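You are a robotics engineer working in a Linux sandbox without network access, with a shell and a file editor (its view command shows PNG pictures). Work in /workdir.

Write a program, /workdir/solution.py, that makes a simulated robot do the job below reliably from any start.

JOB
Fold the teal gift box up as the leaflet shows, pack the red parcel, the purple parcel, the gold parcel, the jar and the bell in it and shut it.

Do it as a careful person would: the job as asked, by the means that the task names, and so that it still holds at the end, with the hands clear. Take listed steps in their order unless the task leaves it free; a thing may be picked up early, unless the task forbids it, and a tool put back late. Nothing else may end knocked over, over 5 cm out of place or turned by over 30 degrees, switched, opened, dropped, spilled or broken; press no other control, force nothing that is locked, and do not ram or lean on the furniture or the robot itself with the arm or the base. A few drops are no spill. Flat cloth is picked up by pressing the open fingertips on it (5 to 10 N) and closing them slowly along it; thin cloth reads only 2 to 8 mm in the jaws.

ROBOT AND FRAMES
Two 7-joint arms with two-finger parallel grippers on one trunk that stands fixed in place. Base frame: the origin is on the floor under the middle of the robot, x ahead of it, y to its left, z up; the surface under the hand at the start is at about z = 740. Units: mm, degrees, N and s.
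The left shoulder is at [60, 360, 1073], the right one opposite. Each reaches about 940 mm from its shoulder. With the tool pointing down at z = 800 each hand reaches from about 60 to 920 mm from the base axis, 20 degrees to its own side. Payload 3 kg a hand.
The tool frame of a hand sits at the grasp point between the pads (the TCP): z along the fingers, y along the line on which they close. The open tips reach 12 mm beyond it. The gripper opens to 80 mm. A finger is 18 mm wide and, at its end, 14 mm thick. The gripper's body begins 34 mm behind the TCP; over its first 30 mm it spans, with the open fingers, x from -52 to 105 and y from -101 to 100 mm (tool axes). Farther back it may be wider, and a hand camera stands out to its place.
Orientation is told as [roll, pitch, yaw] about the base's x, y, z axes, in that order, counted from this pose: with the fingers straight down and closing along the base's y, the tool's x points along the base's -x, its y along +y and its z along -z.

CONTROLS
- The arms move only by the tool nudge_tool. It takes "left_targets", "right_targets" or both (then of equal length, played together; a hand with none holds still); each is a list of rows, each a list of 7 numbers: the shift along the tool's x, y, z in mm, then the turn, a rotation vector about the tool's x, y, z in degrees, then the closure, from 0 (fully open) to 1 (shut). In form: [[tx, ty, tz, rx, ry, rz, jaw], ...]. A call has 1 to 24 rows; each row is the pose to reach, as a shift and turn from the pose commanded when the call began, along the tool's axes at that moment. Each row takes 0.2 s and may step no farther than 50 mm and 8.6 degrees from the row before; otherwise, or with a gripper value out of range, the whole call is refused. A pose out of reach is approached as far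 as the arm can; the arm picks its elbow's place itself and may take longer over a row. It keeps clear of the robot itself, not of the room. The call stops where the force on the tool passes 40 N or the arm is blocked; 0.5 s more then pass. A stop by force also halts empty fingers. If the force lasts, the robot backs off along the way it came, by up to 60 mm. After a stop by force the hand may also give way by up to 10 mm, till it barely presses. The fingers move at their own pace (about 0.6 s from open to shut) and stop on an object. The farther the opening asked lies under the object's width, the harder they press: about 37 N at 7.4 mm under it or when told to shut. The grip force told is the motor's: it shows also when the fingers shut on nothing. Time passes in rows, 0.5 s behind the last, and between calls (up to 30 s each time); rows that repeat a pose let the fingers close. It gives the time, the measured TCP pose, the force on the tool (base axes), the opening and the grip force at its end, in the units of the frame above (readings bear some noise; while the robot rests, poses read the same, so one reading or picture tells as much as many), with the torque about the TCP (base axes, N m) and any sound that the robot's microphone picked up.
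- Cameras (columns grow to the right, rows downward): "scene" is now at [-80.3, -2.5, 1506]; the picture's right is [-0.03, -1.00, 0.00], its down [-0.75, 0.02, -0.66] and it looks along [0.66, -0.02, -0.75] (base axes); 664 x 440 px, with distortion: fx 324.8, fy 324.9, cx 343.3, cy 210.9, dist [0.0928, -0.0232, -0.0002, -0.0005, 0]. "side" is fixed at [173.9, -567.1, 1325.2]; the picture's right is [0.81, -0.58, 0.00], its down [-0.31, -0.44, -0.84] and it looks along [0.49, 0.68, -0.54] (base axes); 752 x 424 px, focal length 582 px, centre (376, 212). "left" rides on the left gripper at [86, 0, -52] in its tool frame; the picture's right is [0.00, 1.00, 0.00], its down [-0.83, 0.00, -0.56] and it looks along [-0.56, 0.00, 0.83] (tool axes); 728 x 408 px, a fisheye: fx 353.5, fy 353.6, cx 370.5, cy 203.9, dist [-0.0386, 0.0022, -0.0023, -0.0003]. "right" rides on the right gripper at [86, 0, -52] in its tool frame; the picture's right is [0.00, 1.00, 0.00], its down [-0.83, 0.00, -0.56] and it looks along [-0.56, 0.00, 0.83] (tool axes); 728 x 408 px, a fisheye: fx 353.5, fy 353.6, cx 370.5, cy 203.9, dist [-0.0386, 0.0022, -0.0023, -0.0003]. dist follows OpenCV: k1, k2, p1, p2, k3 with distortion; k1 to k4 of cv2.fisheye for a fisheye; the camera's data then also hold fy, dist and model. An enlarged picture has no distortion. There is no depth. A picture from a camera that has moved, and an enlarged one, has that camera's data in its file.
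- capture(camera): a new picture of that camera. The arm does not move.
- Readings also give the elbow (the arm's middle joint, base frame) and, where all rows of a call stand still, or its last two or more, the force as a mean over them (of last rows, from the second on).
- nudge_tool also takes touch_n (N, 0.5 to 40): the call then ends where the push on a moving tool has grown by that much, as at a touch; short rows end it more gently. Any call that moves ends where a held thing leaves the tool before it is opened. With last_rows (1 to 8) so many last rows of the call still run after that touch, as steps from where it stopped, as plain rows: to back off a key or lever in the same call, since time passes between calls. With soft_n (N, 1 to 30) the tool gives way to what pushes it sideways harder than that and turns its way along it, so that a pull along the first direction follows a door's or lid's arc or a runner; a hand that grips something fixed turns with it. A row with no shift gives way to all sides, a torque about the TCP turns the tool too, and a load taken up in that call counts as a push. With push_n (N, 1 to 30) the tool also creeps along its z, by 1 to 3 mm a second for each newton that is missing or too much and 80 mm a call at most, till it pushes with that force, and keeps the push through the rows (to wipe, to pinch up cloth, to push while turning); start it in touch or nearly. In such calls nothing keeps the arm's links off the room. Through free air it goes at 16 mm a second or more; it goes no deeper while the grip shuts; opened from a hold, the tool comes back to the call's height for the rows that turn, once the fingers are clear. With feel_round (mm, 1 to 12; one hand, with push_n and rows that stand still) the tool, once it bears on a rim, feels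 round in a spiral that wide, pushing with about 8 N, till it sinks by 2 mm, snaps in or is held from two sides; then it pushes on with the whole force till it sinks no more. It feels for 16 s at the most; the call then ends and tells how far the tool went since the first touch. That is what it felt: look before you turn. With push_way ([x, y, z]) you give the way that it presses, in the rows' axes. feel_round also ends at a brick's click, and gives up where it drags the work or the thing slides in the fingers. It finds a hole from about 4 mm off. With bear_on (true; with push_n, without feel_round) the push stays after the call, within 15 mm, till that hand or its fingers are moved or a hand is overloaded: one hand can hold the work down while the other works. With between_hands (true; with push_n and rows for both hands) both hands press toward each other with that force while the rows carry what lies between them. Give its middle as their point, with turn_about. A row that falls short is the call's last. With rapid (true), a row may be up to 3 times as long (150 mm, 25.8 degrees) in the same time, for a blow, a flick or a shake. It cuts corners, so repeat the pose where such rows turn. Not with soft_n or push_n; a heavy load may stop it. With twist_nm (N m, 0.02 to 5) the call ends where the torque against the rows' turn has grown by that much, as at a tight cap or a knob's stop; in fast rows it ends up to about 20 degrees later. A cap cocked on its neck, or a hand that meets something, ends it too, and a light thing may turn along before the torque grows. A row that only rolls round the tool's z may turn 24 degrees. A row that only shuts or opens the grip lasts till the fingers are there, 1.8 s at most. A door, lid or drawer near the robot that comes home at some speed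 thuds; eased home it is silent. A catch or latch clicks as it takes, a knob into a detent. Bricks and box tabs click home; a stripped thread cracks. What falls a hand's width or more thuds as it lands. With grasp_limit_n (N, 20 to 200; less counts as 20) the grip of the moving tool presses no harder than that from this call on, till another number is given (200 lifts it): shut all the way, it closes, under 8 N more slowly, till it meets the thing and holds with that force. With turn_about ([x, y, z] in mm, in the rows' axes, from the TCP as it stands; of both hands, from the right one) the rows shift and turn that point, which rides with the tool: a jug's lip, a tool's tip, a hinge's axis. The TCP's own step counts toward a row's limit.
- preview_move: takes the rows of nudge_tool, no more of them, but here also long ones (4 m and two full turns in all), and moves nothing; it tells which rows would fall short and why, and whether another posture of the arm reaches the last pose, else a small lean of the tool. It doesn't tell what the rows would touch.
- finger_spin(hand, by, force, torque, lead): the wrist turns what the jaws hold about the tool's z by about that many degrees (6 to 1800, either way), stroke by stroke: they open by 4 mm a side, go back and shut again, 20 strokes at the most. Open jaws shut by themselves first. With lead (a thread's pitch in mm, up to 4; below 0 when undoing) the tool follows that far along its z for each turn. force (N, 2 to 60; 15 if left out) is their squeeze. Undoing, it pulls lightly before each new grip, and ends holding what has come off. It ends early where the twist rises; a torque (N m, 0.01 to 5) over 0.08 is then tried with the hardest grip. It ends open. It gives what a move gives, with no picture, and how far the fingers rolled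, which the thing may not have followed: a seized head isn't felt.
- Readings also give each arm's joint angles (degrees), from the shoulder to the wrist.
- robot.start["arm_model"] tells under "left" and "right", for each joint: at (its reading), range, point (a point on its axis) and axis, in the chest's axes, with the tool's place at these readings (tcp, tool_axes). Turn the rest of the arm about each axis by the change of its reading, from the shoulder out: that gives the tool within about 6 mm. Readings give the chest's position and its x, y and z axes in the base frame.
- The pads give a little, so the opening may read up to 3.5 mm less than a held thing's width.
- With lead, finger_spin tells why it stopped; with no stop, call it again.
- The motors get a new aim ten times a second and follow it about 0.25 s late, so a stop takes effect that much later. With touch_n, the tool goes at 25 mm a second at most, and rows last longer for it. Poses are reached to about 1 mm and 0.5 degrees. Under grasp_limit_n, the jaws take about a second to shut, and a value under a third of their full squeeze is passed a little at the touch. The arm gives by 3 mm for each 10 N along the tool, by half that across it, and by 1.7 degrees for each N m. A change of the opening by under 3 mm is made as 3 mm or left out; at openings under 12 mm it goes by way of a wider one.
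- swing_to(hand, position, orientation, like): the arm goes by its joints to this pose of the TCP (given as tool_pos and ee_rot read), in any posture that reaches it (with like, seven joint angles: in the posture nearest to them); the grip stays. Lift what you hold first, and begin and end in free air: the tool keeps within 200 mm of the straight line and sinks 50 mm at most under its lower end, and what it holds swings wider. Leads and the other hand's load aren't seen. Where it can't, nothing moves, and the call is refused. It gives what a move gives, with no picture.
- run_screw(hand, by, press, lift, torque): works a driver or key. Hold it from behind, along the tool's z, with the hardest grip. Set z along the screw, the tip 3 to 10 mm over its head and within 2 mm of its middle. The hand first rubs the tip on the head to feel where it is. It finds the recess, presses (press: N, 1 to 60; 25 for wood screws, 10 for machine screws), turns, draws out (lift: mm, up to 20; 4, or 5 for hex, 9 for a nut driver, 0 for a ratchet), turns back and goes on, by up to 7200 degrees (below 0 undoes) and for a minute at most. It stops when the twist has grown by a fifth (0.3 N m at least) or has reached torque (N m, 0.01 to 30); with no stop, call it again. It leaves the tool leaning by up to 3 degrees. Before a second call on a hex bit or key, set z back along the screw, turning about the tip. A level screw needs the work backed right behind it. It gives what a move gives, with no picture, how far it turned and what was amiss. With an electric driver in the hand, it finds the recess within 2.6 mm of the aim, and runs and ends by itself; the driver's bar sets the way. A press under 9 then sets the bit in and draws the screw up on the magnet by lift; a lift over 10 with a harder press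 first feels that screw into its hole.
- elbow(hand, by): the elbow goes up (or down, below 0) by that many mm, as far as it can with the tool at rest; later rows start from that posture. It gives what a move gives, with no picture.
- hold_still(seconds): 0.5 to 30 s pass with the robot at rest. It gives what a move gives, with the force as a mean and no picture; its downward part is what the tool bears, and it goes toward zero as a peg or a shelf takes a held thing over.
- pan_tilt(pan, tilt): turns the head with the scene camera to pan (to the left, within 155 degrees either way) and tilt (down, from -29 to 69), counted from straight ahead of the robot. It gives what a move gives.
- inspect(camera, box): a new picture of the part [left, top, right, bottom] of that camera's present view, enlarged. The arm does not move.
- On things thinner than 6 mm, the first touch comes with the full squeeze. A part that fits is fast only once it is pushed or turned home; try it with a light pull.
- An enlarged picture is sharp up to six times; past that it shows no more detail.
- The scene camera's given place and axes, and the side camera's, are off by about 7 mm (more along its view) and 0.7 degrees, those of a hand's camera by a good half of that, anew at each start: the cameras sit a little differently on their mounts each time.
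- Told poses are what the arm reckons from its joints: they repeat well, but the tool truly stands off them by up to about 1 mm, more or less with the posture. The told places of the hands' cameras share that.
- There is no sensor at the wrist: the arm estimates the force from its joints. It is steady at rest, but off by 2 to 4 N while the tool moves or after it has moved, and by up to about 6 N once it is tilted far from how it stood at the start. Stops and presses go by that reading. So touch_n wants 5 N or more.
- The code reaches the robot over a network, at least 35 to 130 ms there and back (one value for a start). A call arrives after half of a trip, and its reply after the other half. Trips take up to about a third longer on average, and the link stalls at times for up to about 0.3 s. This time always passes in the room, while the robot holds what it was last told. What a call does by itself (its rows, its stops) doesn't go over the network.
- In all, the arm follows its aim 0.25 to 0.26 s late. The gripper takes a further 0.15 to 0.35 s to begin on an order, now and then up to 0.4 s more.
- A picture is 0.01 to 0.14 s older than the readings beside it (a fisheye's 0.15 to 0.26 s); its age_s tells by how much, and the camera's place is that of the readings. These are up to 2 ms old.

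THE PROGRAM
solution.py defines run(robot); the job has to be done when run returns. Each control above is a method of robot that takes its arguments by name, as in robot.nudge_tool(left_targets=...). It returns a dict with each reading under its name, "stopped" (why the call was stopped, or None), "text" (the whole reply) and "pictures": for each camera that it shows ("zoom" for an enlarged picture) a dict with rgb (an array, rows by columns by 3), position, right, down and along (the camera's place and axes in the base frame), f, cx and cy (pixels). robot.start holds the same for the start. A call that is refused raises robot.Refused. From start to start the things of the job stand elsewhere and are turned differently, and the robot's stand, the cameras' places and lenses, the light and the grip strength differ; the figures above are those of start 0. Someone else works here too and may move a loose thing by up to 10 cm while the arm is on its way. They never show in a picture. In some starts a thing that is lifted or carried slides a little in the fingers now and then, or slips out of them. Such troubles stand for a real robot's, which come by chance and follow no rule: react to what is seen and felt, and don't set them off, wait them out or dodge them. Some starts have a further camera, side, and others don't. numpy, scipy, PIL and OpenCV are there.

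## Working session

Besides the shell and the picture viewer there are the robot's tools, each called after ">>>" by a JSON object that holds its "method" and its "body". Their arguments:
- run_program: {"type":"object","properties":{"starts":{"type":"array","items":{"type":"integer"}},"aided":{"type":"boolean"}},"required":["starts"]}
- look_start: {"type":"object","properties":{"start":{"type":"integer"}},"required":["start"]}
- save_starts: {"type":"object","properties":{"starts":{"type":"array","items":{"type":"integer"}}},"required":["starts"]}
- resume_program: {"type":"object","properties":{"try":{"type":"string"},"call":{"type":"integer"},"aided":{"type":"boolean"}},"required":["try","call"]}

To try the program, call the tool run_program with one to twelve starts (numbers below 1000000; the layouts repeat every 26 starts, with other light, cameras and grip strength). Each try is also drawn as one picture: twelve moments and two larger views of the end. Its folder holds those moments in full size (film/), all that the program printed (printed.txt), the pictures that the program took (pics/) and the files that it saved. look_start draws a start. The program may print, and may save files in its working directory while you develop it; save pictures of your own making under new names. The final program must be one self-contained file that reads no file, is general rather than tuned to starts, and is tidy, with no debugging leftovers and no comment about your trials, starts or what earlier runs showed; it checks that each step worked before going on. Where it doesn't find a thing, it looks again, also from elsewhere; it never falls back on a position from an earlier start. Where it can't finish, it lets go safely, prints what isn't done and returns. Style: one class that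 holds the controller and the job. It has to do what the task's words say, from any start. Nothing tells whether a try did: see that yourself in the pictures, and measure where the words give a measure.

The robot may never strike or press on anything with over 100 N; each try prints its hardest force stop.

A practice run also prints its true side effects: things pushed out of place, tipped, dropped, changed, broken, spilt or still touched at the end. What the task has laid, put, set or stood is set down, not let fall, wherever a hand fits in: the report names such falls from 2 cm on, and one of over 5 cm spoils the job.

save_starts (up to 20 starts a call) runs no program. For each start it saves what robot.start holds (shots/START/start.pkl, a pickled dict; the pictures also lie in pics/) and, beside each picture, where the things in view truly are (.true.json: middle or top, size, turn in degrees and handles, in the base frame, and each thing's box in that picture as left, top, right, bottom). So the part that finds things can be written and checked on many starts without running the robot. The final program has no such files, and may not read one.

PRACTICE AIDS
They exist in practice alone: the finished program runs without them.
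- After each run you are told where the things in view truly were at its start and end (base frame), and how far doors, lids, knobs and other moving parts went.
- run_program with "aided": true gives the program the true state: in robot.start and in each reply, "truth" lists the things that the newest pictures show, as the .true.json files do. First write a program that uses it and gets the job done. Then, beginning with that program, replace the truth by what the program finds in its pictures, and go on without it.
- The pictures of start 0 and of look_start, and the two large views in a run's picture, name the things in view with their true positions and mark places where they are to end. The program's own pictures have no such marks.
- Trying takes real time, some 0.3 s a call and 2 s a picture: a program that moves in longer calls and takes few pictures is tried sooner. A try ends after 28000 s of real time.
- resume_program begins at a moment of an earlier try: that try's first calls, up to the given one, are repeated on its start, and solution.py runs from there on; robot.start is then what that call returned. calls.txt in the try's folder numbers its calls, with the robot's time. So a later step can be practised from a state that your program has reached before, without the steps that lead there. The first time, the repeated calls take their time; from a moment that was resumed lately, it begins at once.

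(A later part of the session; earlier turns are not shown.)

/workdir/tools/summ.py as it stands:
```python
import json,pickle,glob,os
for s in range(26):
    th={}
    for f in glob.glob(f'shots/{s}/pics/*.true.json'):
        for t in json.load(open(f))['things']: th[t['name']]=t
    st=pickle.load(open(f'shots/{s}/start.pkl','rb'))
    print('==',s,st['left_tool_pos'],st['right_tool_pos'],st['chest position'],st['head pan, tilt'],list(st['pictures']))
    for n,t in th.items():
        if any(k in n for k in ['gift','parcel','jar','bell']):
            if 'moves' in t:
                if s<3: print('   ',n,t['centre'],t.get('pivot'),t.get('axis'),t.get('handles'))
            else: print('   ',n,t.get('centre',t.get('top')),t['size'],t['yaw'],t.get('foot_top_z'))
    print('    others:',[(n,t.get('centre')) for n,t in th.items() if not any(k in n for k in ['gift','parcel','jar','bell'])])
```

>>> {"method": "run_program", "body": {"starts": [0], "aided": true}}

```text
start 0: the program ran to its end; ended at 7 s after 14 calls; force stops 0; side effects: none; picture: runs/003_start0/film.png
truly, at the start (base frame, mm): teal gift box middle [568.0, 123.0, 741.0], turned 4.0 degrees; red parcel middle [501.0, -100.0, 757.0], turned 152.0 degrees; teal gift box inside top [568.0, 125.0, 743.0], turned 4.0 degrees; purple parcel middle [614.0, -102.0, 757.0], turned -93.0 degrees; gold parcel middle [708.0, -207.0, 757.0], turned -125.0 degrees; jar middle [551.0, -200.0, 756.0], turned 7.0 degrees; bell middle [725.0, -69.0, 757.0], turned 180.0 degrees; teal gift box right back ear middle [705.0, 229.0, 741.0], turned to 0.0 degrees (shut 90.0, open 0.0); red saddle middle [598.0, -345.0, 760.0], turned -5.0 degrees; teal gift box back wall middle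 [561.0, 220.0, 741.0], turned to -0.0 degrees (shut 90.0, open 0.0); teal gift box right lid wing middle [688.0, 323.0, 741.0], turned to 0.0 degrees (shut 90.0, open 0.0); teal gift box lid middle [555.0, 311.0, 741.0], turned to 0.0 degrees (shut 90.0, open 0.0); teal gift box right side middle [712.0, 133.0, 741.0], turned to 0.0 degrees (shut 90.0, open 0.0); wooden elephant middle [714.0, -452.0, 791.0], turned -86.0 degrees; red wheel with axle middle [598.0, -470.0, 768.0], turned -69.0 degrees; yellow seat middle [503.0, -345.0, 751.0], turned 3.0 degrees
truly, at the end (base frame, mm): teal gift box middle [568.0, 123.0, 741.0], turned 4.0 degrees; red parcel middle [501.0, -100.0, 757.0], turned 152.0 degrees; teal gift box inside top [568.0, 125.0, 743.0], turned 4.0 degrees; purple parcel middle [614.0, -102.0, 757.0], turned -93.0 degrees; gold parcel middle [708.0, -207.0, 757.0], turned -125.0 degrees; jar middle [551.0, -200.0, 756.0], turned 7.0 degrees; bell middle [725.0, -69.0, 757.0], turned 180.0 degrees; red saddle middle [598.0, -345.0, 760.0], turned -5.0 degrees; wooden elephant middle [714.0, -452.0, 791.0], turned -86.0 degrees; red wheel with axle middle [598.0, -470.0, 768.0], turned -69.0 degrees; yellow seat middle [503.0, -345.0, 751.0], turned 3.0 degrees; red wheel with axle middle [518.0, -470.0, 768.0], turned -69.0 degrees; rattle middle [473.0, 665.0, 780.0], turned -90.0 degrees; teal gift box inner wall middle [578.0, -24.0, 741.0], turned to -0.0 degrees (shut 90.0, open 0.0); teal gift box lid flap middle [549.0, 398.0, 741.0], turned to 0.0 degrees (shut 90.0, open 0.0); teal gift box wall top middle [576.0, 1.0, 741.0], turned to -0.0 degrees (shut 90.0, open 0.0)
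truly, parts that move: teal gift box right back ear turns from 90 (shut) to 0 (open) degrees: 0 at the start, 0 to 0 on the way, 0 at the end; teal gift box back wall turns from 90 (shut) to 0 (open) degrees: -0 at the start, -0 to -0 on the way, -0 at the end; teal gift box right lid wing turns from 90 (shut) to 0 (open) degrees: 0 at the start, 0 to 0 on the way, 0 at the end; teal gift box lid turns from 90 (shut) to 0 (open) degrees: 0 at the start, 0 to 0 on the way, 0 at the end; teal gift box right side turns from 90 (shut) to 0 (open) degrees: 0 at the start, 0 to 0 on the way, 0 at the end; teal gift box left back ear turns from 90 (shut) to 0 (open) degrees: 0 at the start, 0 to 0 on the way, 0 at the end; teal gift box left side turns from 90 (shut) to 0 (open) degrees: 0 at the start, 0 to 0 on the way, 0 at the end; teal gift box left lid wing turns from 90 (shut) to 0 (open) degrees: 0 at the start, 0 to 0 on the way, 0 at the end
.0, 33.0], "yaw": 7.0, "tilt": 0, "foot_top_z": [740.0, 773.0]}, {"name": "bell", "centre": [725.0, -69.0, 757.0], "size": [40.0, 40.0, 34.0], "yaw": 180.0, "tilt": 0, "foot_top_z": [740.0, 774.0]}, {"name": "red saddle", "centre": [598.0, -345.0, 760.0], "size": [54.0, 39.0, 40.0], "yaw": -5.0, "tilt": 0, "foot_top_z": [740.0, 780.0]}, {"name": "teal gift box back wall", "centre": [561.0, 220.0, 741.0], "moves": "turns", "axis": [1.0, 0.07, 0.0], "pivot": [563.0, 197.0, 741.0], "now": -0.0, "shut_open": [90.0, 0.0]}, {"name": "teal gift box left back ear", "centre": [418.0, 209.0, 741.0], "handles": [[425.0, 229.0, 741.0]], "moves": "turns", "axis": [1.0, 0.07, 0.0], "pivot": [419.0, 184.0, 741.0], "now": 0.0, "shut_open": [90.0, 0.0]}, {"name": "wooden elephant", "centre": [714.0, -452.0, 791.0], "size": [147.0, 28.0, 102.0], "yaw":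 -86.0, "tilt": 0, "foot_top_z": [740.0, 842.0]}, {"name": "teal gift box lid", "centre": [555.0, 311.0, 741.0], "moves": "turns", "axis": [1.0, 0.07, 0.0], "pivot": [560.0, 242.0, 741.0], "now": 0.0, "shut_open": [90.0, 0.0]}, {"name": "teal gift box left side", "centre": [424.0, 113.0, 741.0], "moves": "turns", "axis": [-0.07, 1.0, 0.0], "pivot": [447.0, 115.0, 741.0], "now": 0.0, "shut_open": [90.0, 0.0]}, {"name": "red wheel with axle", "centre": [598.0, -470.0, 768.0], "size": [47.0, 47.0, 89.0], "yaw": -69.0, "tilt": 90, "foot_top_z": [744.0, 791.0]}, {"name": "teal gift box left lid wing", "centre": [421.0, 304.0, 741.0], "handles": [[408.0, 314.0, 741.0]], "moves": "turns", "axis": [-0.07, 1.0, 0.0], "pivot": [438.0, 303.0, 741.0], "now": 0.0, "shut_open": [90.0, 0.0]}, {"name": "yellow seat", "centre": [503.0, -345.0, 751.0], "size": [70.0, 34.0, 22.0], "yaw": 3.0, "tilt": 0, "foot_top_z": [740.0, 762.0]}]
time_s: 4.4
left_tool_pos: [559.5, 139.8, 999.7]
left_ee_rot: [0.0, -20.2, -0.1]
left_wrist_force: [-0.6, 0.3, -0.1]
left_moment: [0.07, -0.13, 0.23]
left_gripper_width: 80.1
left_grip_force: 0.0
left_joint angles: [18.7, -1.4, 5.6, 137.6, -18.2, 26.4, 39.3]
left_elbow: [128.1, 328.9, 1390.8]
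right_tool_pos: [640.6, -281.9, 1008.0]
right_ee_rot: [0.0, -0.1, 0.0]
right_wrist_force: [0.6, -0.1, -0.7]
right_moment: [0.01, 0.02, -0.01]
right_gripper_width: 80.1
right_grip_force: 0.0
right_joint angles: [5.6, 10.2, 2.2, 115.2, -0.5, 54.6, 8.0]
right_elbow: [196.1, -344.0, 1369.9]
chest position: [-0.2, 0.1, 1073.2]
chest axes: [[1.0, 0.0, 0.0001], [0.0, 1.0, -0.0001], [-0.0001, 0.0001, 1.0]]
head pan, tilt: [-1.7, 48.6]
```

```bash
cd /workdir; ls -R runs/003_start0; cat runs/003_start0/calls.txt
```

```text
runs/003_start0:
calls.txt
film
film.png
pics
printed.txt
solution.py

runs/003_start0/film:
00_0s.png
01_0s.png
02_7s.png
03_7s.png
04_7s.png
05_7s.png
06_7s.png
07_7s.png
08_7s.png
09_7s.png
10_7s.png
11_7s.png

runs/003_start0/pics:
000_left.json
000_left.png
000_right.json
000_right.png
000_scene.json
000_scene.png
000_side.json
000_side.png
001_zoom.json
001_zoom.png
002_zoom.json
002_zoom.png
003_zoom.json
003_zoom.png
004_zoom.json
004_zoom.png
006_left.json
006_left.png
007_zoom.json
007_zoom.png
009_left.json
009_left.png
010_zoom.json
010_zoom.png
013_scene.json
013_scene.png
014_zoom.json
014_zoom.png
015_zoom.json
015_zoom.png
1 0.1 s inspect
2 0.1 s inspect
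3 0.2 s inspect
4 0.3 s inspect
5 2.0 s swing_to
6 2.1 s capture
7 2.1 s inspect
8 4.4 s swing_to
9 4.5 s capture
10 4.6 s inspect
11 6.6 s swing_to
12 6.7 s capture
13 6.8 s inspect
14 6.9 s inspect
```

View /workdir/runs/003_start0/film.png

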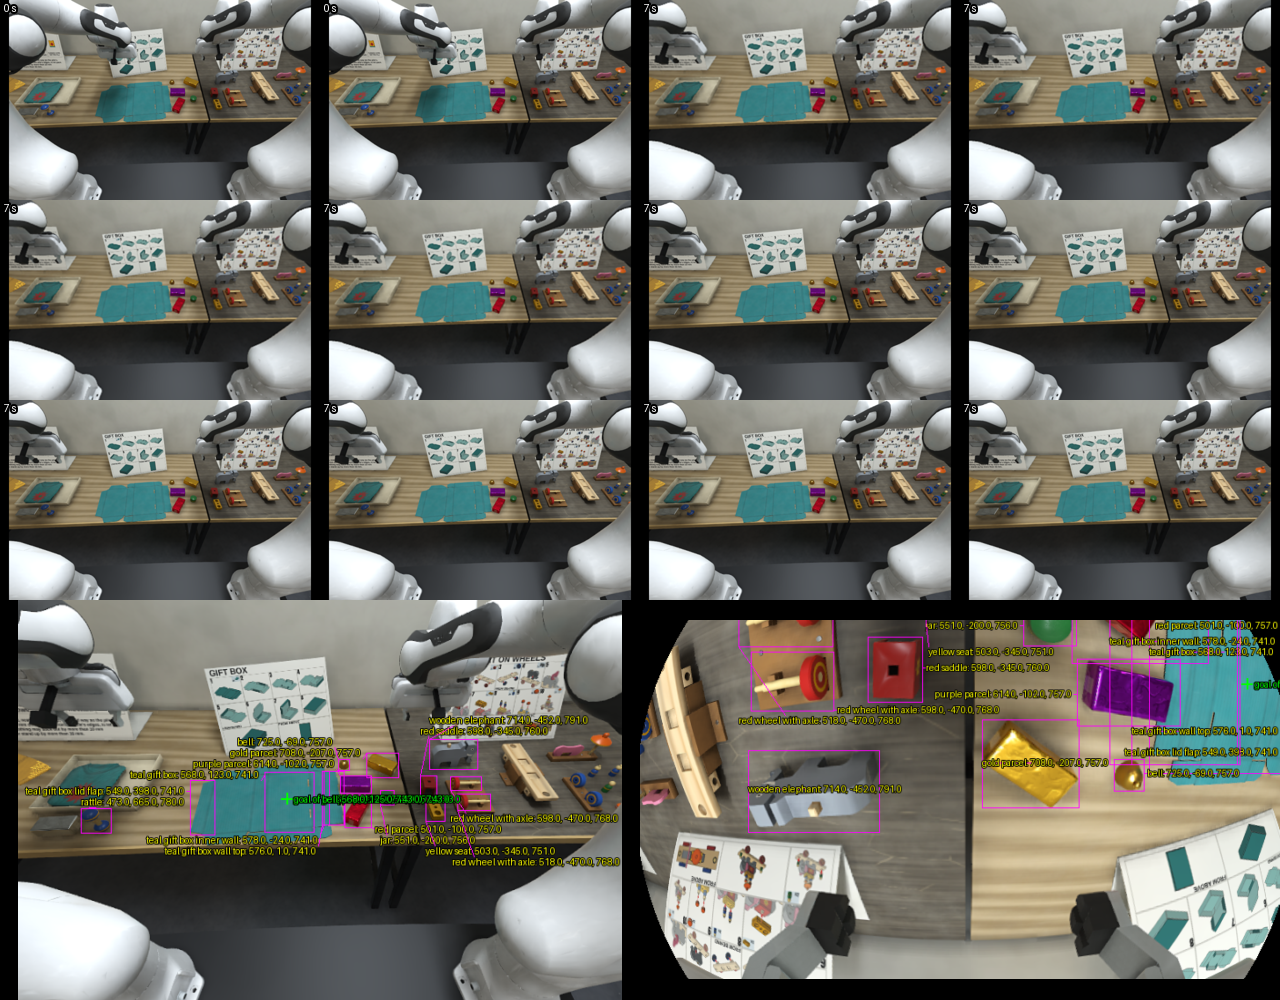

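View /workdir/runs/003_start0/pics/010_zoom.png

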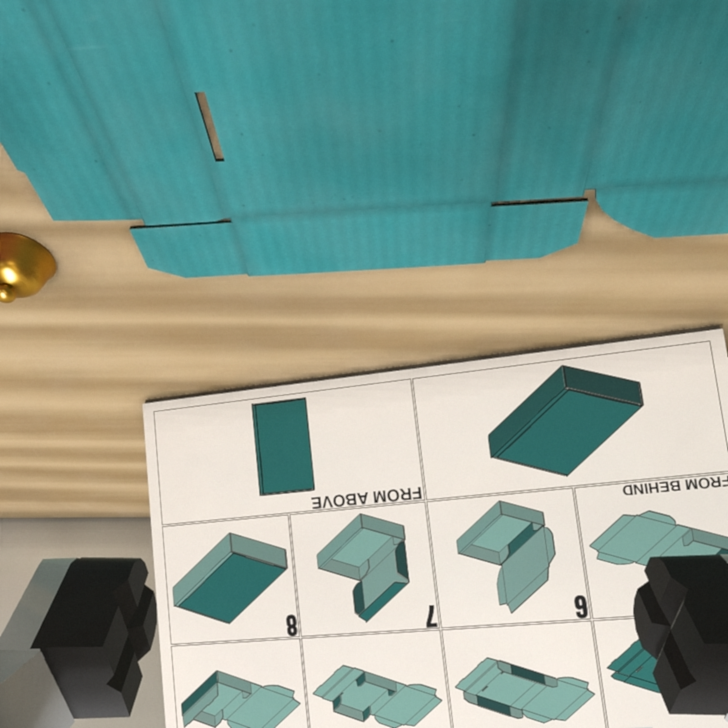

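View /workdir/runs/003_start0/pics/001_zoom.png

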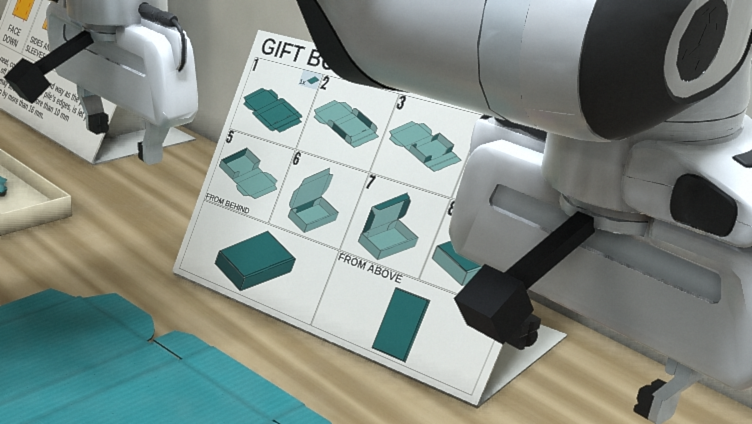

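View /workdir/runs/003_start0/pics/006_left.png

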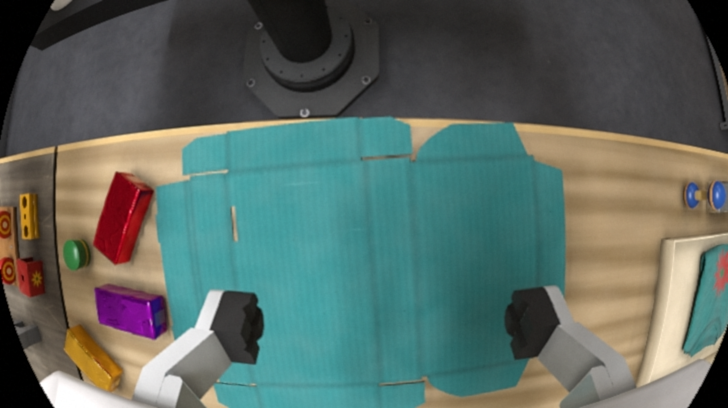

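View /workdir/runs/003_start0/pics/003_zoom.png

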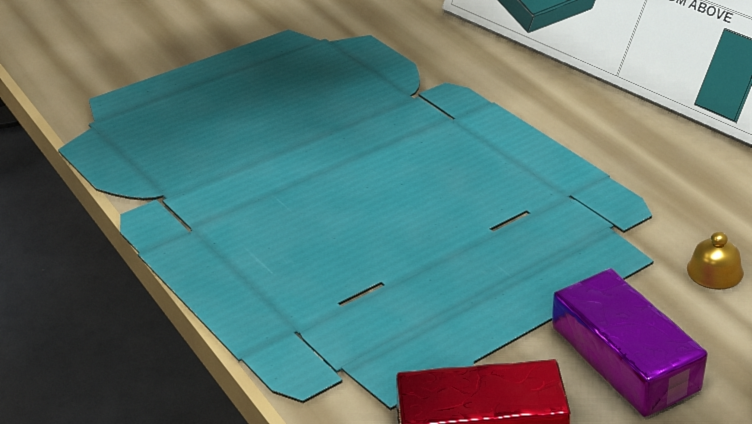

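```bash
cd /workdir; cat > solution.py <<'E'
import numpy as np, cv2, json, pickle
def run(robot):
    st=robot.start
    r=robot.swing_to(hand='left',position=[500,500,1100],orientation=[0,0,0])
    r=robot.swing_to(hand='right',position=[500,-500,1100],orientation=[0,0,0])
    r=robot.capture(camera='side')
    for b in ([400,25,500,85],[470,35,570,95],[380,65,480,125],[450,75,560,140],[370,110,560,220]):
        r=robot.inspect(camera='side',box=b)
    r=robot.swing_to(hand='left',position=[760,170,1000],orientation=[0,-20,0])
    r=robot.capture(camera='left')
    for b in ([200,40,400,240],[330,40,530,240],[200,170,400,370],[330,170,530,370]):
        r=robot.inspect(camera='left',box=b)
    print(r['text'])
E
```

```text
(no output)
```

>>> {"method": "run_program", "body": {"starts": [0], "aided": true}}

```text
start 0: the program ran to its end; ended at 6 s after 14 calls; force stops 0; side effects: none; picture: runs/004_start0/film.png
truly, at the start (base frame, mm): teal gift box middle [568.0, 123.0, 741.0], turned 4.0 degrees; red parcel middle [501.0, -100.0, 757.0], turned 152.0 degrees; teal gift box inside top [568.0, 125.0, 743.0], turned 4.0 degrees; purple parcel middle [614.0, -102.0, 757.0], turned -93.0 degrees; gold parcel middle [708.0, -207.0, 757.0], turned -125.0 degrees; jar middle [551.0, -200.0, 756.0], turned 7.0 degrees; bell middle [725.0, -69.0, 757.0], turned 180.0 degrees; teal gift box right back ear middle [705.0, 229.0, 741.0], turned to 0.0 degrees (shut 90.0, open 0.0); red saddle middle [598.0, -345.0, 760.0], turned -5.0 degrees; teal gift box back wall middle [561.0, 220.0, 741.0], turned to -0.0 degrees (shut 90.0, open 0.0); teal gift box right lid wing middle [688.0, 323.0, 741.0], turned to 0.0 degrees (shut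 90.0, open 0.0); teal gift box lid middle [555.0, 311.0, 741.0], turned to 0.0 degrees (shut 90.0, open 0.0); teal gift box right side middle [712.0, 133.0, 741.0], turned to 0.0 degrees (shut 90.0, open 0.0); wooden elephant middle [714.0, -452.0, 791.0], turned -86.0 degrees; red wheel with axle middle [598.0, -470.0, 768.0], turned -69.0 degrees; yellow seat middle [503.0, -345.0, 751.0], turned 3.0 degrees
truly, at the end (base frame, mm): teal gift box middle [568.0, 123.0, 741.0], turned 4.0 degrees; red parcel middle [501.0, -100.0, 757.0], turned 152.0 degrees; teal gift box inside top [568.0, 125.0, 743.0], turned 4.0 degrees; purple parcel middle [614.0, -102.0, 757.0], turned -93.0 degrees; gold parcel middle [708.0, -207.0, 757.0], turned -125.0 degrees; jar middle [551.0, -200.0, 756.0], turned 7.0 degrees; bell middle [725.0, -69.0, 757.0], turned 180.0 degrees; wish box leaflet middle [924.0, 187.0, 873.0], turned -78.0 degrees; teal gift box right side middle [712.0, 133.0, 741.0], turned to 0.0 degrees (shut 90.0, open 0.0); teal gift box right back ear middle [705.0, 229.0, 741.0], turned to 0.0 degrees (shut 90.0, open 0.0); teal gift box right front ear middle [718.0, 34.0, 741.0], turned to -0.0 degrees (shut 90.0, open 0.0); teal gift box right lid wing middle [688.0, 323.0, 741.0], turned to 0.0 degrees (shut 90.0, open 0.0); teal gift box back wall middle [561.0, 220.0, 741.0], turned to -0.0 degrees (shut 90.0, open 0.0); red wheel with axle middle [518.0, -470.0, 768.0], turned -69.0 degrees; teal gift box front wall middle [575.0, 27.0, 741.0], turned to -0.0 degrees (shut 90.0, open 0.0); red wheel with axle middle [598.0, -470.0, 768.0], turned -69.0 degrees
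truly, parts that move: teal gift box right back ear turns from 90 (shut) to 0 (open) degrees: 0 at the start, 0 to 0 on the way, 0 at the end; teal gift box back wall turns from 90 (shut) to 0 (open) degrees: -0 at the start, -0 to -0 on the way, -0 at the end; teal gift box right lid wing turns from 90 (shut) to 0 (open) degrees: 0 at the start, 0 to 0 on the way, 0 at the end; teal gift box lid turns from 90 (shut) to 0 (open) degrees: 0 at the start, 0 to 0 on the way, 0 at the end; teal gift box right side turns from 90 (shut) to 0 (open) degrees: 0 at the start, 0 to 0 on the way, 0 at the end; teal gift box inner wall turns from 90 (shut) to 0 (open) degrees: -0 at the start, -0 to -0 on the way, -0 at the end; teal gift box lid flap turns from 90 (shut) to 0 (open) degrees: 0 at the start, 0 to 0 on the way, 0 at the end; teal gift box wall top turns from 90 (shut) to 0 (open) degrees: -0 at the start, -0 to -0 on the way, -0 at the end
3.09 times; it has an f, cx and cy of its own
```

```bash
cd /workdir; ls runs/004_start0/pics; python3 -c "
import cv2,glob,numpy as np
fs=sorted(glob.glob('runs/004_start0/pics/*zoom.png'))
ims=[cv2.imread(f) for f in fs]
print([i.shape for i in ims])
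a=[cv2.resize(i,(752,424)) for i in ims[:4]]
cv2.imwrite('view/leaf1.png',np.vstack([np.hstack(a[:2]),np.hstack(a[2:])]))
b=[cv2.resize(i,(728,728))[::-1,::-1] for i in ims[5:9]][::-1]
cv2.imwrite('view/leaf2.png',np.vstack([np.hstack(b[:2]),np.hstack(b[2:])]))
"
```

```text
000_left.json
000_left.png
000_right.json
000_right.png
000_scene.json
000_scene.png
000_side.json
000_side.png
003_side.json
003_side.png
004_zoom.json
004_zoom.png
005_zoom.json
005_zoom.png
006_zoom.json
006_zoom.png
007_zoom.json
007_zoom.png
008_zoom.json
008_zoom.png
011_left.json
011_left.png
012_zoom.json
012_zoom.png
013_zoom.json
013_zoom.png
014_zoom.json
014_zoom.png
015_zoom.json
015_zoom.png
[(424, 752, 3), (424, 752, 3), (424, 752, 3), (424, 752, 3), (424, 752, 3), (728, 728, 3), (728, 728, 3), (728, 728, 3), (728, 728, 3)]
```

View /workdir/view/leaf1.png

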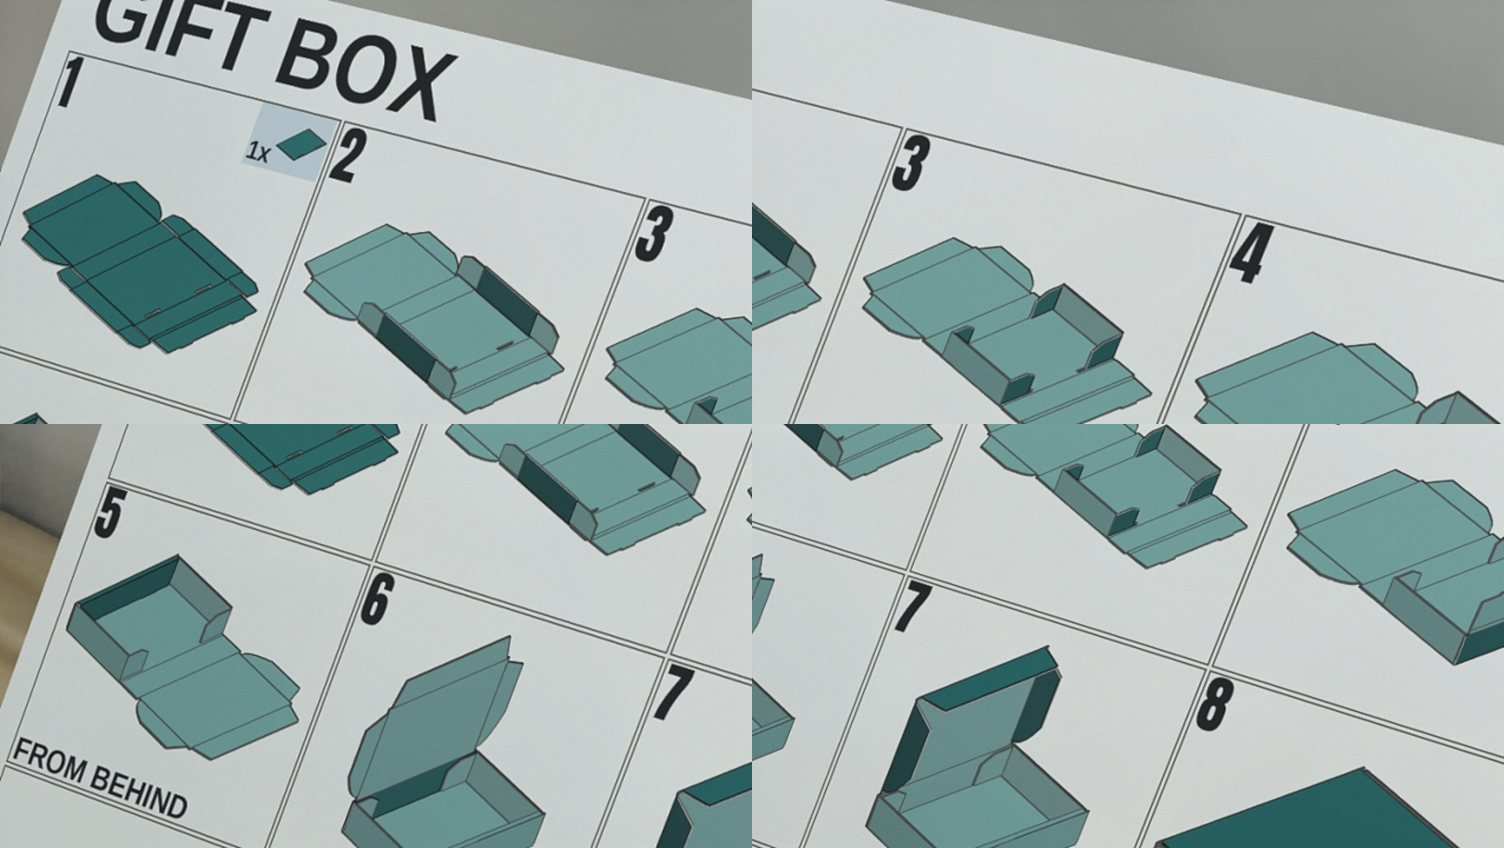

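View /workdir/view/leaf2.png

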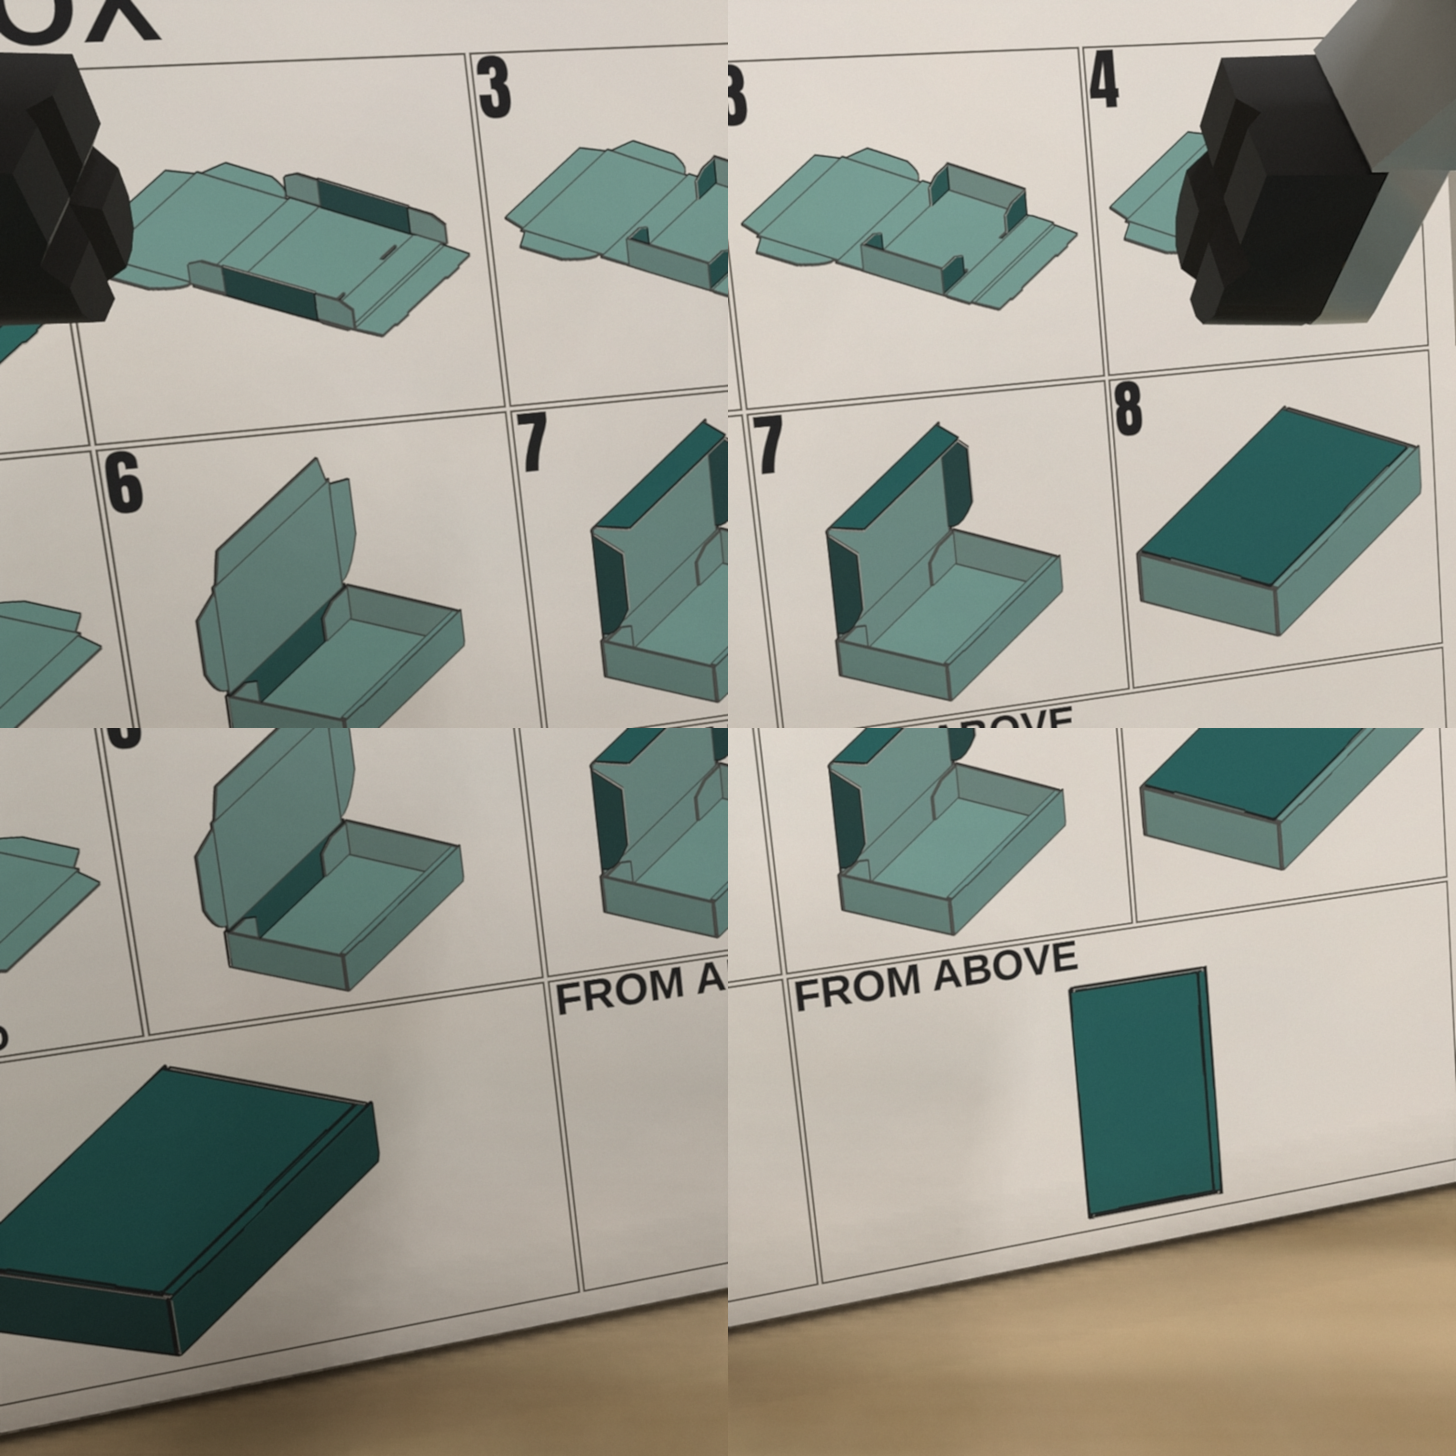

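```bash
cd /workdir
cat > lib.py <<'E'
import numpy as np, cv2, json, pickle, time
from scipy.spatial.transform import Rotation as Rot
np.set_printoptions(precision=1,suppress=True,linewidth=200)
R0=np.diag([-1.,1,-1])
def rot(rpy): return Rot.from_euler('xyz',rpy,degrees=True).as_matrix()@R0
def rpy_of(R): return Rot.from_matrix(R@R0).as_euler('xyz',degrees=True)
def Rx(a): return Rot.from_euler('x',a,degrees=True).as_matrix()
def Ry(a): return Rot.from_euler('y',a,degrees=True).as_matrix()
def Rz(a): return Rot.from_euler('z',a,degrees=True).as_matrix()
def V(*a): return np.array(a,float)
class Bot:
    def __init__(s,robot):
        s.robot=robot; s.last=robot.start; s.cmd={}; s.jaw={}; s.truth={}; s.n=0
        s.note(robot.start)
        for h in ('left','right'):
            s.sync(h); s.jaw[h]=float(np.clip(1-s.last[h+'_gripper_width']/80,0,1))
    def note(s,r):
        if 'left_tool_pos' in r: s.last=r
        for t in r.get('truth') or []: s.truth[t['name'].replace('teal gift box ','')]=t
        return r
    def call(s,name,**k):
        s.n+=1
        return s.note(getattr(s.robot,name)(**k))
    def pos(s,h): return np.array(s.last[h+'_tool_pos'],float)
    def R(s,h): return rot(s.last[h+'_ee_rot'])
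    def F(s,h): return np.array(s.last[h+'_wrist_force'],float)
    def sync(s,h): s.cmd[h]=(s.pos(h),s.R(h))
    def swing(s,h,p,R,**k):
        r=s.call('swing_to',hand=h,position=list(map(float,p)),orientation=list(map(float,rpy_of(R))),**k)
        s.cmd[h]=(np.array(p,float),R); return r
    def move(s,left=None,right=None,step=40,turn=8,**k):
        ways={h:w for h,w in (('left',left),('right',right)) if w is not None}
        n=len(next(iter(ways.values())))
        cur={h:(*s.cmd[h],s.jaw[h]) for h in ways}; rows={h:[] for h in ways}
        for i in range(n):
            tgt={}; m=1
            for h,w in ways.items():
                p,R,j=(list(w[i])+[None]*3)[:3]
                t=(cur[h][0] if p is None else np.array(p,float),cur[h][1] if R is None else R,cur[h][2] if j is None else j)
                tgt[h]=t
                m=max(m,int(np.ceil(np.linalg.norm(t[0]-cur[h][0])/step-1e-6)),int(np.ceil(np.degrees(Rot.from_matrix(cur[h][1].T@t[1]).magnitude())/turn-1e-6)))
            for h,t in tgt.items():
                c=cur[h]; rv=Rot.from_matrix(c[1].T@t[1]).as_rotvec()
                for q in range(1,m+1):
                    f=q/m
                    rows[h].append((c[0]+f*(t[0]-c[0]),c[1]@Rot.from_rotvec(f*rv).as_matrix(),c[2]+f*(t[2]-c[2])))
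                cur[h]=t
        N=len(next(iter(rows.values())))
        i=0
        while i<N:
            e=min(N,i+24)
            for h in ways:
                while np.degrees(Rot.from_matrix(s.cmd[h][1].T@rows[h][e-1][1]).magnitude())>170: e-=1
            args={}
            for h in ways:
                p0,Rr=s.cmd[h]
                args[h+'_targets']=[[*map(float,Rr.T@(p-p0)),*map(float,Rot.from_matrix(Rr.T@R).as_rotvec(degrees=True)),float(j)] for p,R,j in rows[h][i:e]]
            r=s.call('nudge_tool',**args,**k)
            for h in ways:
                s.cmd[h]=rows[h][e-1][:2]; s.jaw[h]=rows[h][e-1][2]
            if r['stopped']:
                print('  stopped:',r['stopped'])
                for h in ways: s.sync(h)
                return r
            i=e
        return r
    def go(s,h,*w,**k): return s.move(**{h:list(w)},**k)
    def setbox(s,x,y,yaw,z=740.):
        s.o=V(x,y,z); s.B=Rz(yaw); s.yaw=yaw
    def W(s,u,v,w): return s.o+s.B@V(u,v,w)
    def loc(s,p): return s.B.T@(np.array(p)-s.o)
    def O(s,yaw=0,ru=0,rv=0): return s.B@Ry(rv)@Rx(ru)@Rz(yaw)@R0
    def show(s,tag='',hands=('left','right')):
        t=' | '.join(f"{h[0]} {s.loc(s.pos(h))} F{s.B.T@s.F(h)} w{s.last[h+'_gripper_width']}" for h in hands)
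        print(f'#{s.n} t{s.last["time_s"]} {tag}: {t}')
    def angles(s,r=None):
        T=(r or s.last).get('truth') or []
        b=[t for t in T if t['name']=='teal gift box']
        print('    ',{t['name'].replace('teal gift box ',''):t['now'] for t in T if 'now' in t and 'gift' in t['name']},[(t['centre'],t['yaw'],t['tilt']) for t in b])
    def zoom(s,cam,p,size,pic=None):
        pic=pic or s.pics[cam]
        c=project(pic,np.array([p]))[0]; d=np.linalg.norm(np.array(p)-pic['position']); h=size/d*pic['f']/2
        H,W=pic['rgb'].shape[:2]
        box=[int(max(0,c[0]-h*W/H)),int(max(0,c[1]-h)),int(min(W,c[0]+h*W/H)),int(min(H,c[1]+h))]
        return s.call('inspect',camera=cam,box=box)
def project(pic,P):
    A=np.array([pic['right'],pic['down'],pic['along']]); c=(np.asarray(P,float)-pic['position'])@A.T
    x,y=c[...,0]/c[...,2],c[...,1]/c[...,2]; m=pic.get('model')
    if m=='fisheye':
        r=np.hypot(c[...,0],c[...,1])+1e-9; th=np.arctan2(r,c[...,2]); k=pic['dist']; t2=th*th
        d=th*(1+t2*(k[0]+t2*(k[1]+t2*(k[2]+t2*k[3])))); x,y=d*c[...,0]/r,d*c[...,1]/r
    elif m=='radial':
        k1,k2,p1,p2,k3=pic['dist']; r2=x*x+y*y; g=1+r2*(k1+r2*(k2+r2*k3))
        x,y=x*g+2*p1*x*y+p2*(r2+2*x*x),y*g+p1*(r2+2*y*y)+2*p2*x*y
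    return np.stack([pic['f']*x+pic['cx'],pic.get('fy',pic['f'])*y+pic['cy']],-1)
def loadpic(path):
    p=json.load(open(path.replace('.png','.json')))
    for k in ('position','right','down','along'): p[k]=np.array(p[k])
    p['rgb']=cv2.imread(path)[:,:,::-1].copy(); return p
E
cat > solution.py <<'E'
import sys,os
sys.path.insert(0,'/workdir')
print(os.getcwd())
from lib import *
def run(robot):
    b=Bot(robot); b.pics=robot.start['pictures']
    b.setbox(568,123,4)
    b.go('right',(V(500,-450,1050),None,1.0))
    for v in (-90,60,210):
        r=b.go('left',(b.W(-60,v,330),b.O(0,0,20),0))
        print(r['pictures'].keys())
        b.show(); b.angles()
        r=b.call('capture',camera='left')
        b.angles(r)
        pic=r['pictures']['left']
        for u in (-110,0,110):
            r=b.zoom('left',b.W(u,v,3),190,pic); b.angles(r)
    print(r['text'])
    # fingers seen from side
    b.go('left',(V(500,400,1050),rot([0,0,0])))
    b.go('right',(V(420,-260,1050),rot([0,0,0]),0.5))
    for yaw in (-35,55):
        b.go('right',(None,rot([0,0,yaw])))
        b.zoom('side',V(420,-260,1075),160)
        b.zoom('scene',V(420,-260,1075),160)
    print(b.last['text'])
E
```

```text
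(no output)
```

>>> {"method": "run_program", "body": {"starts": [0], "aided": true}}

```text
start 0: the program ran to its end; ended at 16 s after 24 calls; force stops 0; side effects: none; picture: runs/005_start0/film.png
truly, at the start (base frame, mm): teal gift box middle [568.0, 123.0, 741.0], turned 4.0 degrees; red parcel middle [501.0, -100.0, 757.0], turned 152.0 degrees; teal gift box inside top [568.0, 125.0, 743.0], turned 4.0 degrees; purple parcel middle [614.0, -102.0, 757.0], turned -93.0 degrees; gold parcel middle [708.0, -207.0, 757.0], turned -125.0 degrees; jar middle [551.0, -200.0, 756.0], turned 7.0 degrees; bell middle [725.0, -69.0, 757.0], turned 180.0 degrees; teal gift box right back ear middle [705.0, 229.0, 741.0], turned to 0.0 degrees (shut 90.0, open 0.0); red saddle middle [598.0, -345.0, 760.0], turned -5.0 degrees; teal gift box back wall middle [561.0, 220.0, 741.0], turned to -0.0 degrees (shut 90.0, open 0.0); teal gift box right lid wing middle [688.0, 323.0, 741.0], turned to 0.0 degrees (shut 90.0, open 0.0); teal gift box lid middle [555.0, 311.0, 741.0], turned to 0.0 degrees (shut 90.0, open 0.0); teal gift box right side middle [712.0, 133.0, 741.0], turned to 0.0 degrees (shut 90.0, open 0.0); wooden elephant middle [714.0, -452.0, 791.0], turned -86.0 degrees; red wheel with axle middle [598.0, -470.0, 768.0], turned -69.0 degrees; yellow seat middle [503.0, -345.0, 751.0], turned 3.0 degrees
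truly, at the end (base frame, mm): teal gift box middle [568.0, 123.0, 741.0], turned 4.0 degrees; red parcel middle [501.0, -100.0, 757.0], turned 152.0 degrees; teal gift box inside top [568.0, 125.0, 743.0], turned 4.0 degrees; purple parcel middle [614.0, -102.0, 757.0], turned -93.0 degrees; gold parcel middle [708.0, -207.0, 757.0], turned -125.0 degrees; jar middle [551.0, -200.0, 756.0], turned 7.0 degrees; bell middle [725.0, -69.0, 757.0], turned 180.0 degrees; teal gift box lid flap middle [549.0, 398.0, 741.0], turned to 0.0 degrees (shut 90.0, open 0.0); yellow seat middle [503.0, -345.0, 751.0], turned 3.0 degrees; teal gift box lid middle [555.0, 311.0, 741.0], turned to 0.0 degrees (shut 90.0, open 0.0); teal gift box left lid wing middle [421.0, 304.0, 741.0], turned to 0.0 degrees (shut 90.0, open 0.0); red saddle middle [598.0, -345.0, 760.0], turned -5.0 degrees; red wheel with axle middle [518.0, -470.0, 768.0], turned -69.0 degrees; teal gift box back wall middle [561.0, 220.0, 741.0], turned to -0.0 degrees (shut 90.0, open 0.0); teal gift box right lid wing middle [688.0, 323.0, 741.0], turned to 0.0 degrees (shut 90.0, open 0.0); teal gift box left back ear middle [418.0, 209.0, 741.0], turned to 0.0 degrees (shut 90.0, open 0.0)
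truly, parts that move: teal gift box right back ear turns from 90 (shut) to 0 (open) degrees: 0 at the start, 0 to 0 on the way, 0 at the end; teal gift box back wall turns from 90 (shut) to 0 (open) degrees: -0 at the start, -0 to -0 on the way, -0 at the end; teal gift box right lid wing turns from 90 (shut) to 0 (open) degrees: 0 at the start, 0 to 0 on the way, 0 at the end; teal gift box lid turns from 90 (shut) to 0 (open) degrees: 0 at the start, 0 to 0 on the way, 0 at the end; teal gift box right side turns from 90 (shut) to 0 (open) degrees: 0 at the start, 0 to 0 on the way, 0 at the end; teal gift box lid flap turns from 90 (shut) to 0 (open) degrees: 0 at the start, 0 to 0 on the way, 0 at the end; teal gift box front wall turns from 90 (shut) to 0 (open) degrees: -0 at the start, -0 to -0 on the way, -0 at the end; teal gift box wall top turns from 90 (shut) to 0 (open) degrees: -0 at the start, -0 to -0 on the way, -0 at the end
, 'inner wall': -0.0, 'left front ear': -0.0} [([568.0, 123.0, 741.0], 4.0, 0)]
     {'front wall': -0.0, 'wall top': -0.0, 'inner wall': -0.0, 'left front ear': -0.0} [([568.0, 123.0, 741.0], 4.0, 0)]
     {'front wall': -0.0, 'wall top': -0.0, 'inner wall': -0.0, 'left front ear': -0.0} [([568.0, 123.0, 741.0], 4.0, 0)]
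dict_keys([])
#7 t6.3 : l [-60.4  58.3 330.4] F[-0.6  0.8  1.3] w80.1 | r [-107.7 -566.4  310. ] F[ 1.2 -0.6 -1. ] w0.0
     {'back wall': -0.0, 'left back ear': 0.0, 'left side': 0.0, 'lid': 0.0} [([568.0, 123.0, 741.0], 4.0, 0)]
     {'back wall': -0.0, 'left back ear': 0.0, 'left side': 0.0, 'lid': 0.0} [([568.0, 123.0, 741.0], 4.0, 0)]
     {'back wall': -0.0, 'left back ear': 0.0, 'left side': 0.0, 'lid': 0.0} [([568.0, 123.0, 741.0], 4.0, 0)]
     {'back wall': -0.0, 'left back ear': 0.0, 'left side': 0.0, 'lid': 0.0} [([568.0, 123.0, 741.0], 4.0, 0)]
     {'back wall': -0.0, 'left back ear': 0.0, 'left side': 0.0, 'lid': 0.0} [([568.0, 123.0, 741.0], 4.0, 0)]
dict_keys([])
#12 t8.1 : l [-59.5 209.4 329.7] F[-0.7  0.1  0.7] w80.1 | r [-107.6 -566.5  309.9] F[-0.6 -0.2 -0.7] w0.0
     {'lid': 0.0, 'left lid wing': 0.0, 'lid flap': 0.0, 'back wall': -0.0} [([568.0, 123.0, 741.0], 4.0, 0)]
     {'lid': 0.0, 'left lid wing': 0.0, 'lid flap': 0.0, 'back wall': -0.0} [([568.0, 123.0, 741.0], 4.0, 0)]
     {'lid': 0.0, 'left lid wing': 0.0, 'lid flap': 0.0, 'back wall': -0.0} [([568.0, 123.0, 741.0], 4.0, 0)]
     {'lid': 0.0, 'left lid wing': 0.0, 'lid flap': 0.0, 'back wall': -0.0} [([568.0, 123.0, 741.0], 4.0, 0)]
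     {'lid': 0.0, 'left lid wing': 0.0, 'lid flap': 0.0, 'back wall': -0.0} [([568.0, 123.0, 741.0], 4.0, 0)]
2.44 times; it has an f, cx and cy of its own
time_s: 16.2
left_tool_pos: [500.4, 399.0, 1050.1]
left_ee_rot: [-0.2, 0.2, -0.1]
left_wrist_force: [1.3, -0.7, -0.7]
left_moment: [0.16, 0.06, -0.01]
left_gripper_width: 80.1
left_grip_force: 0.0
left_joint angles: [-0.5, -16.7, -4.4, 139.9, -1.3, 56.9, -4.1]
left_elbow: [48.1, 366.2, 1398.9]
right_tool_pos: [419.7, -259.7, 1050.4]
right_ee_rot: [0.2, 0.1, 55.1]
right_wrist_force: [-0.8, 0.5, -0.9]
right_moment: [-0.11, 0.08, -0.08]
right_gripper_width: 40.0
right_grip_force: 0.0
right_joint angles: [17.2, -29.6, -1.6, 151.2, -0.8, 58.6, -38.9]
right_elbow: [-20.1, -387.0, 1388.9]
right joints allow a turn about the tool's z of: [210.0, -220.0]
chest position: [-0.0, -0.0, 1073.2]
chest axes: [[1.0, 0.0, 0.0], [0.0, 1.0, 0.0], [0.0, 0.0, 1.0]]
head pan, tilt: [-1.7, 48.6]
```

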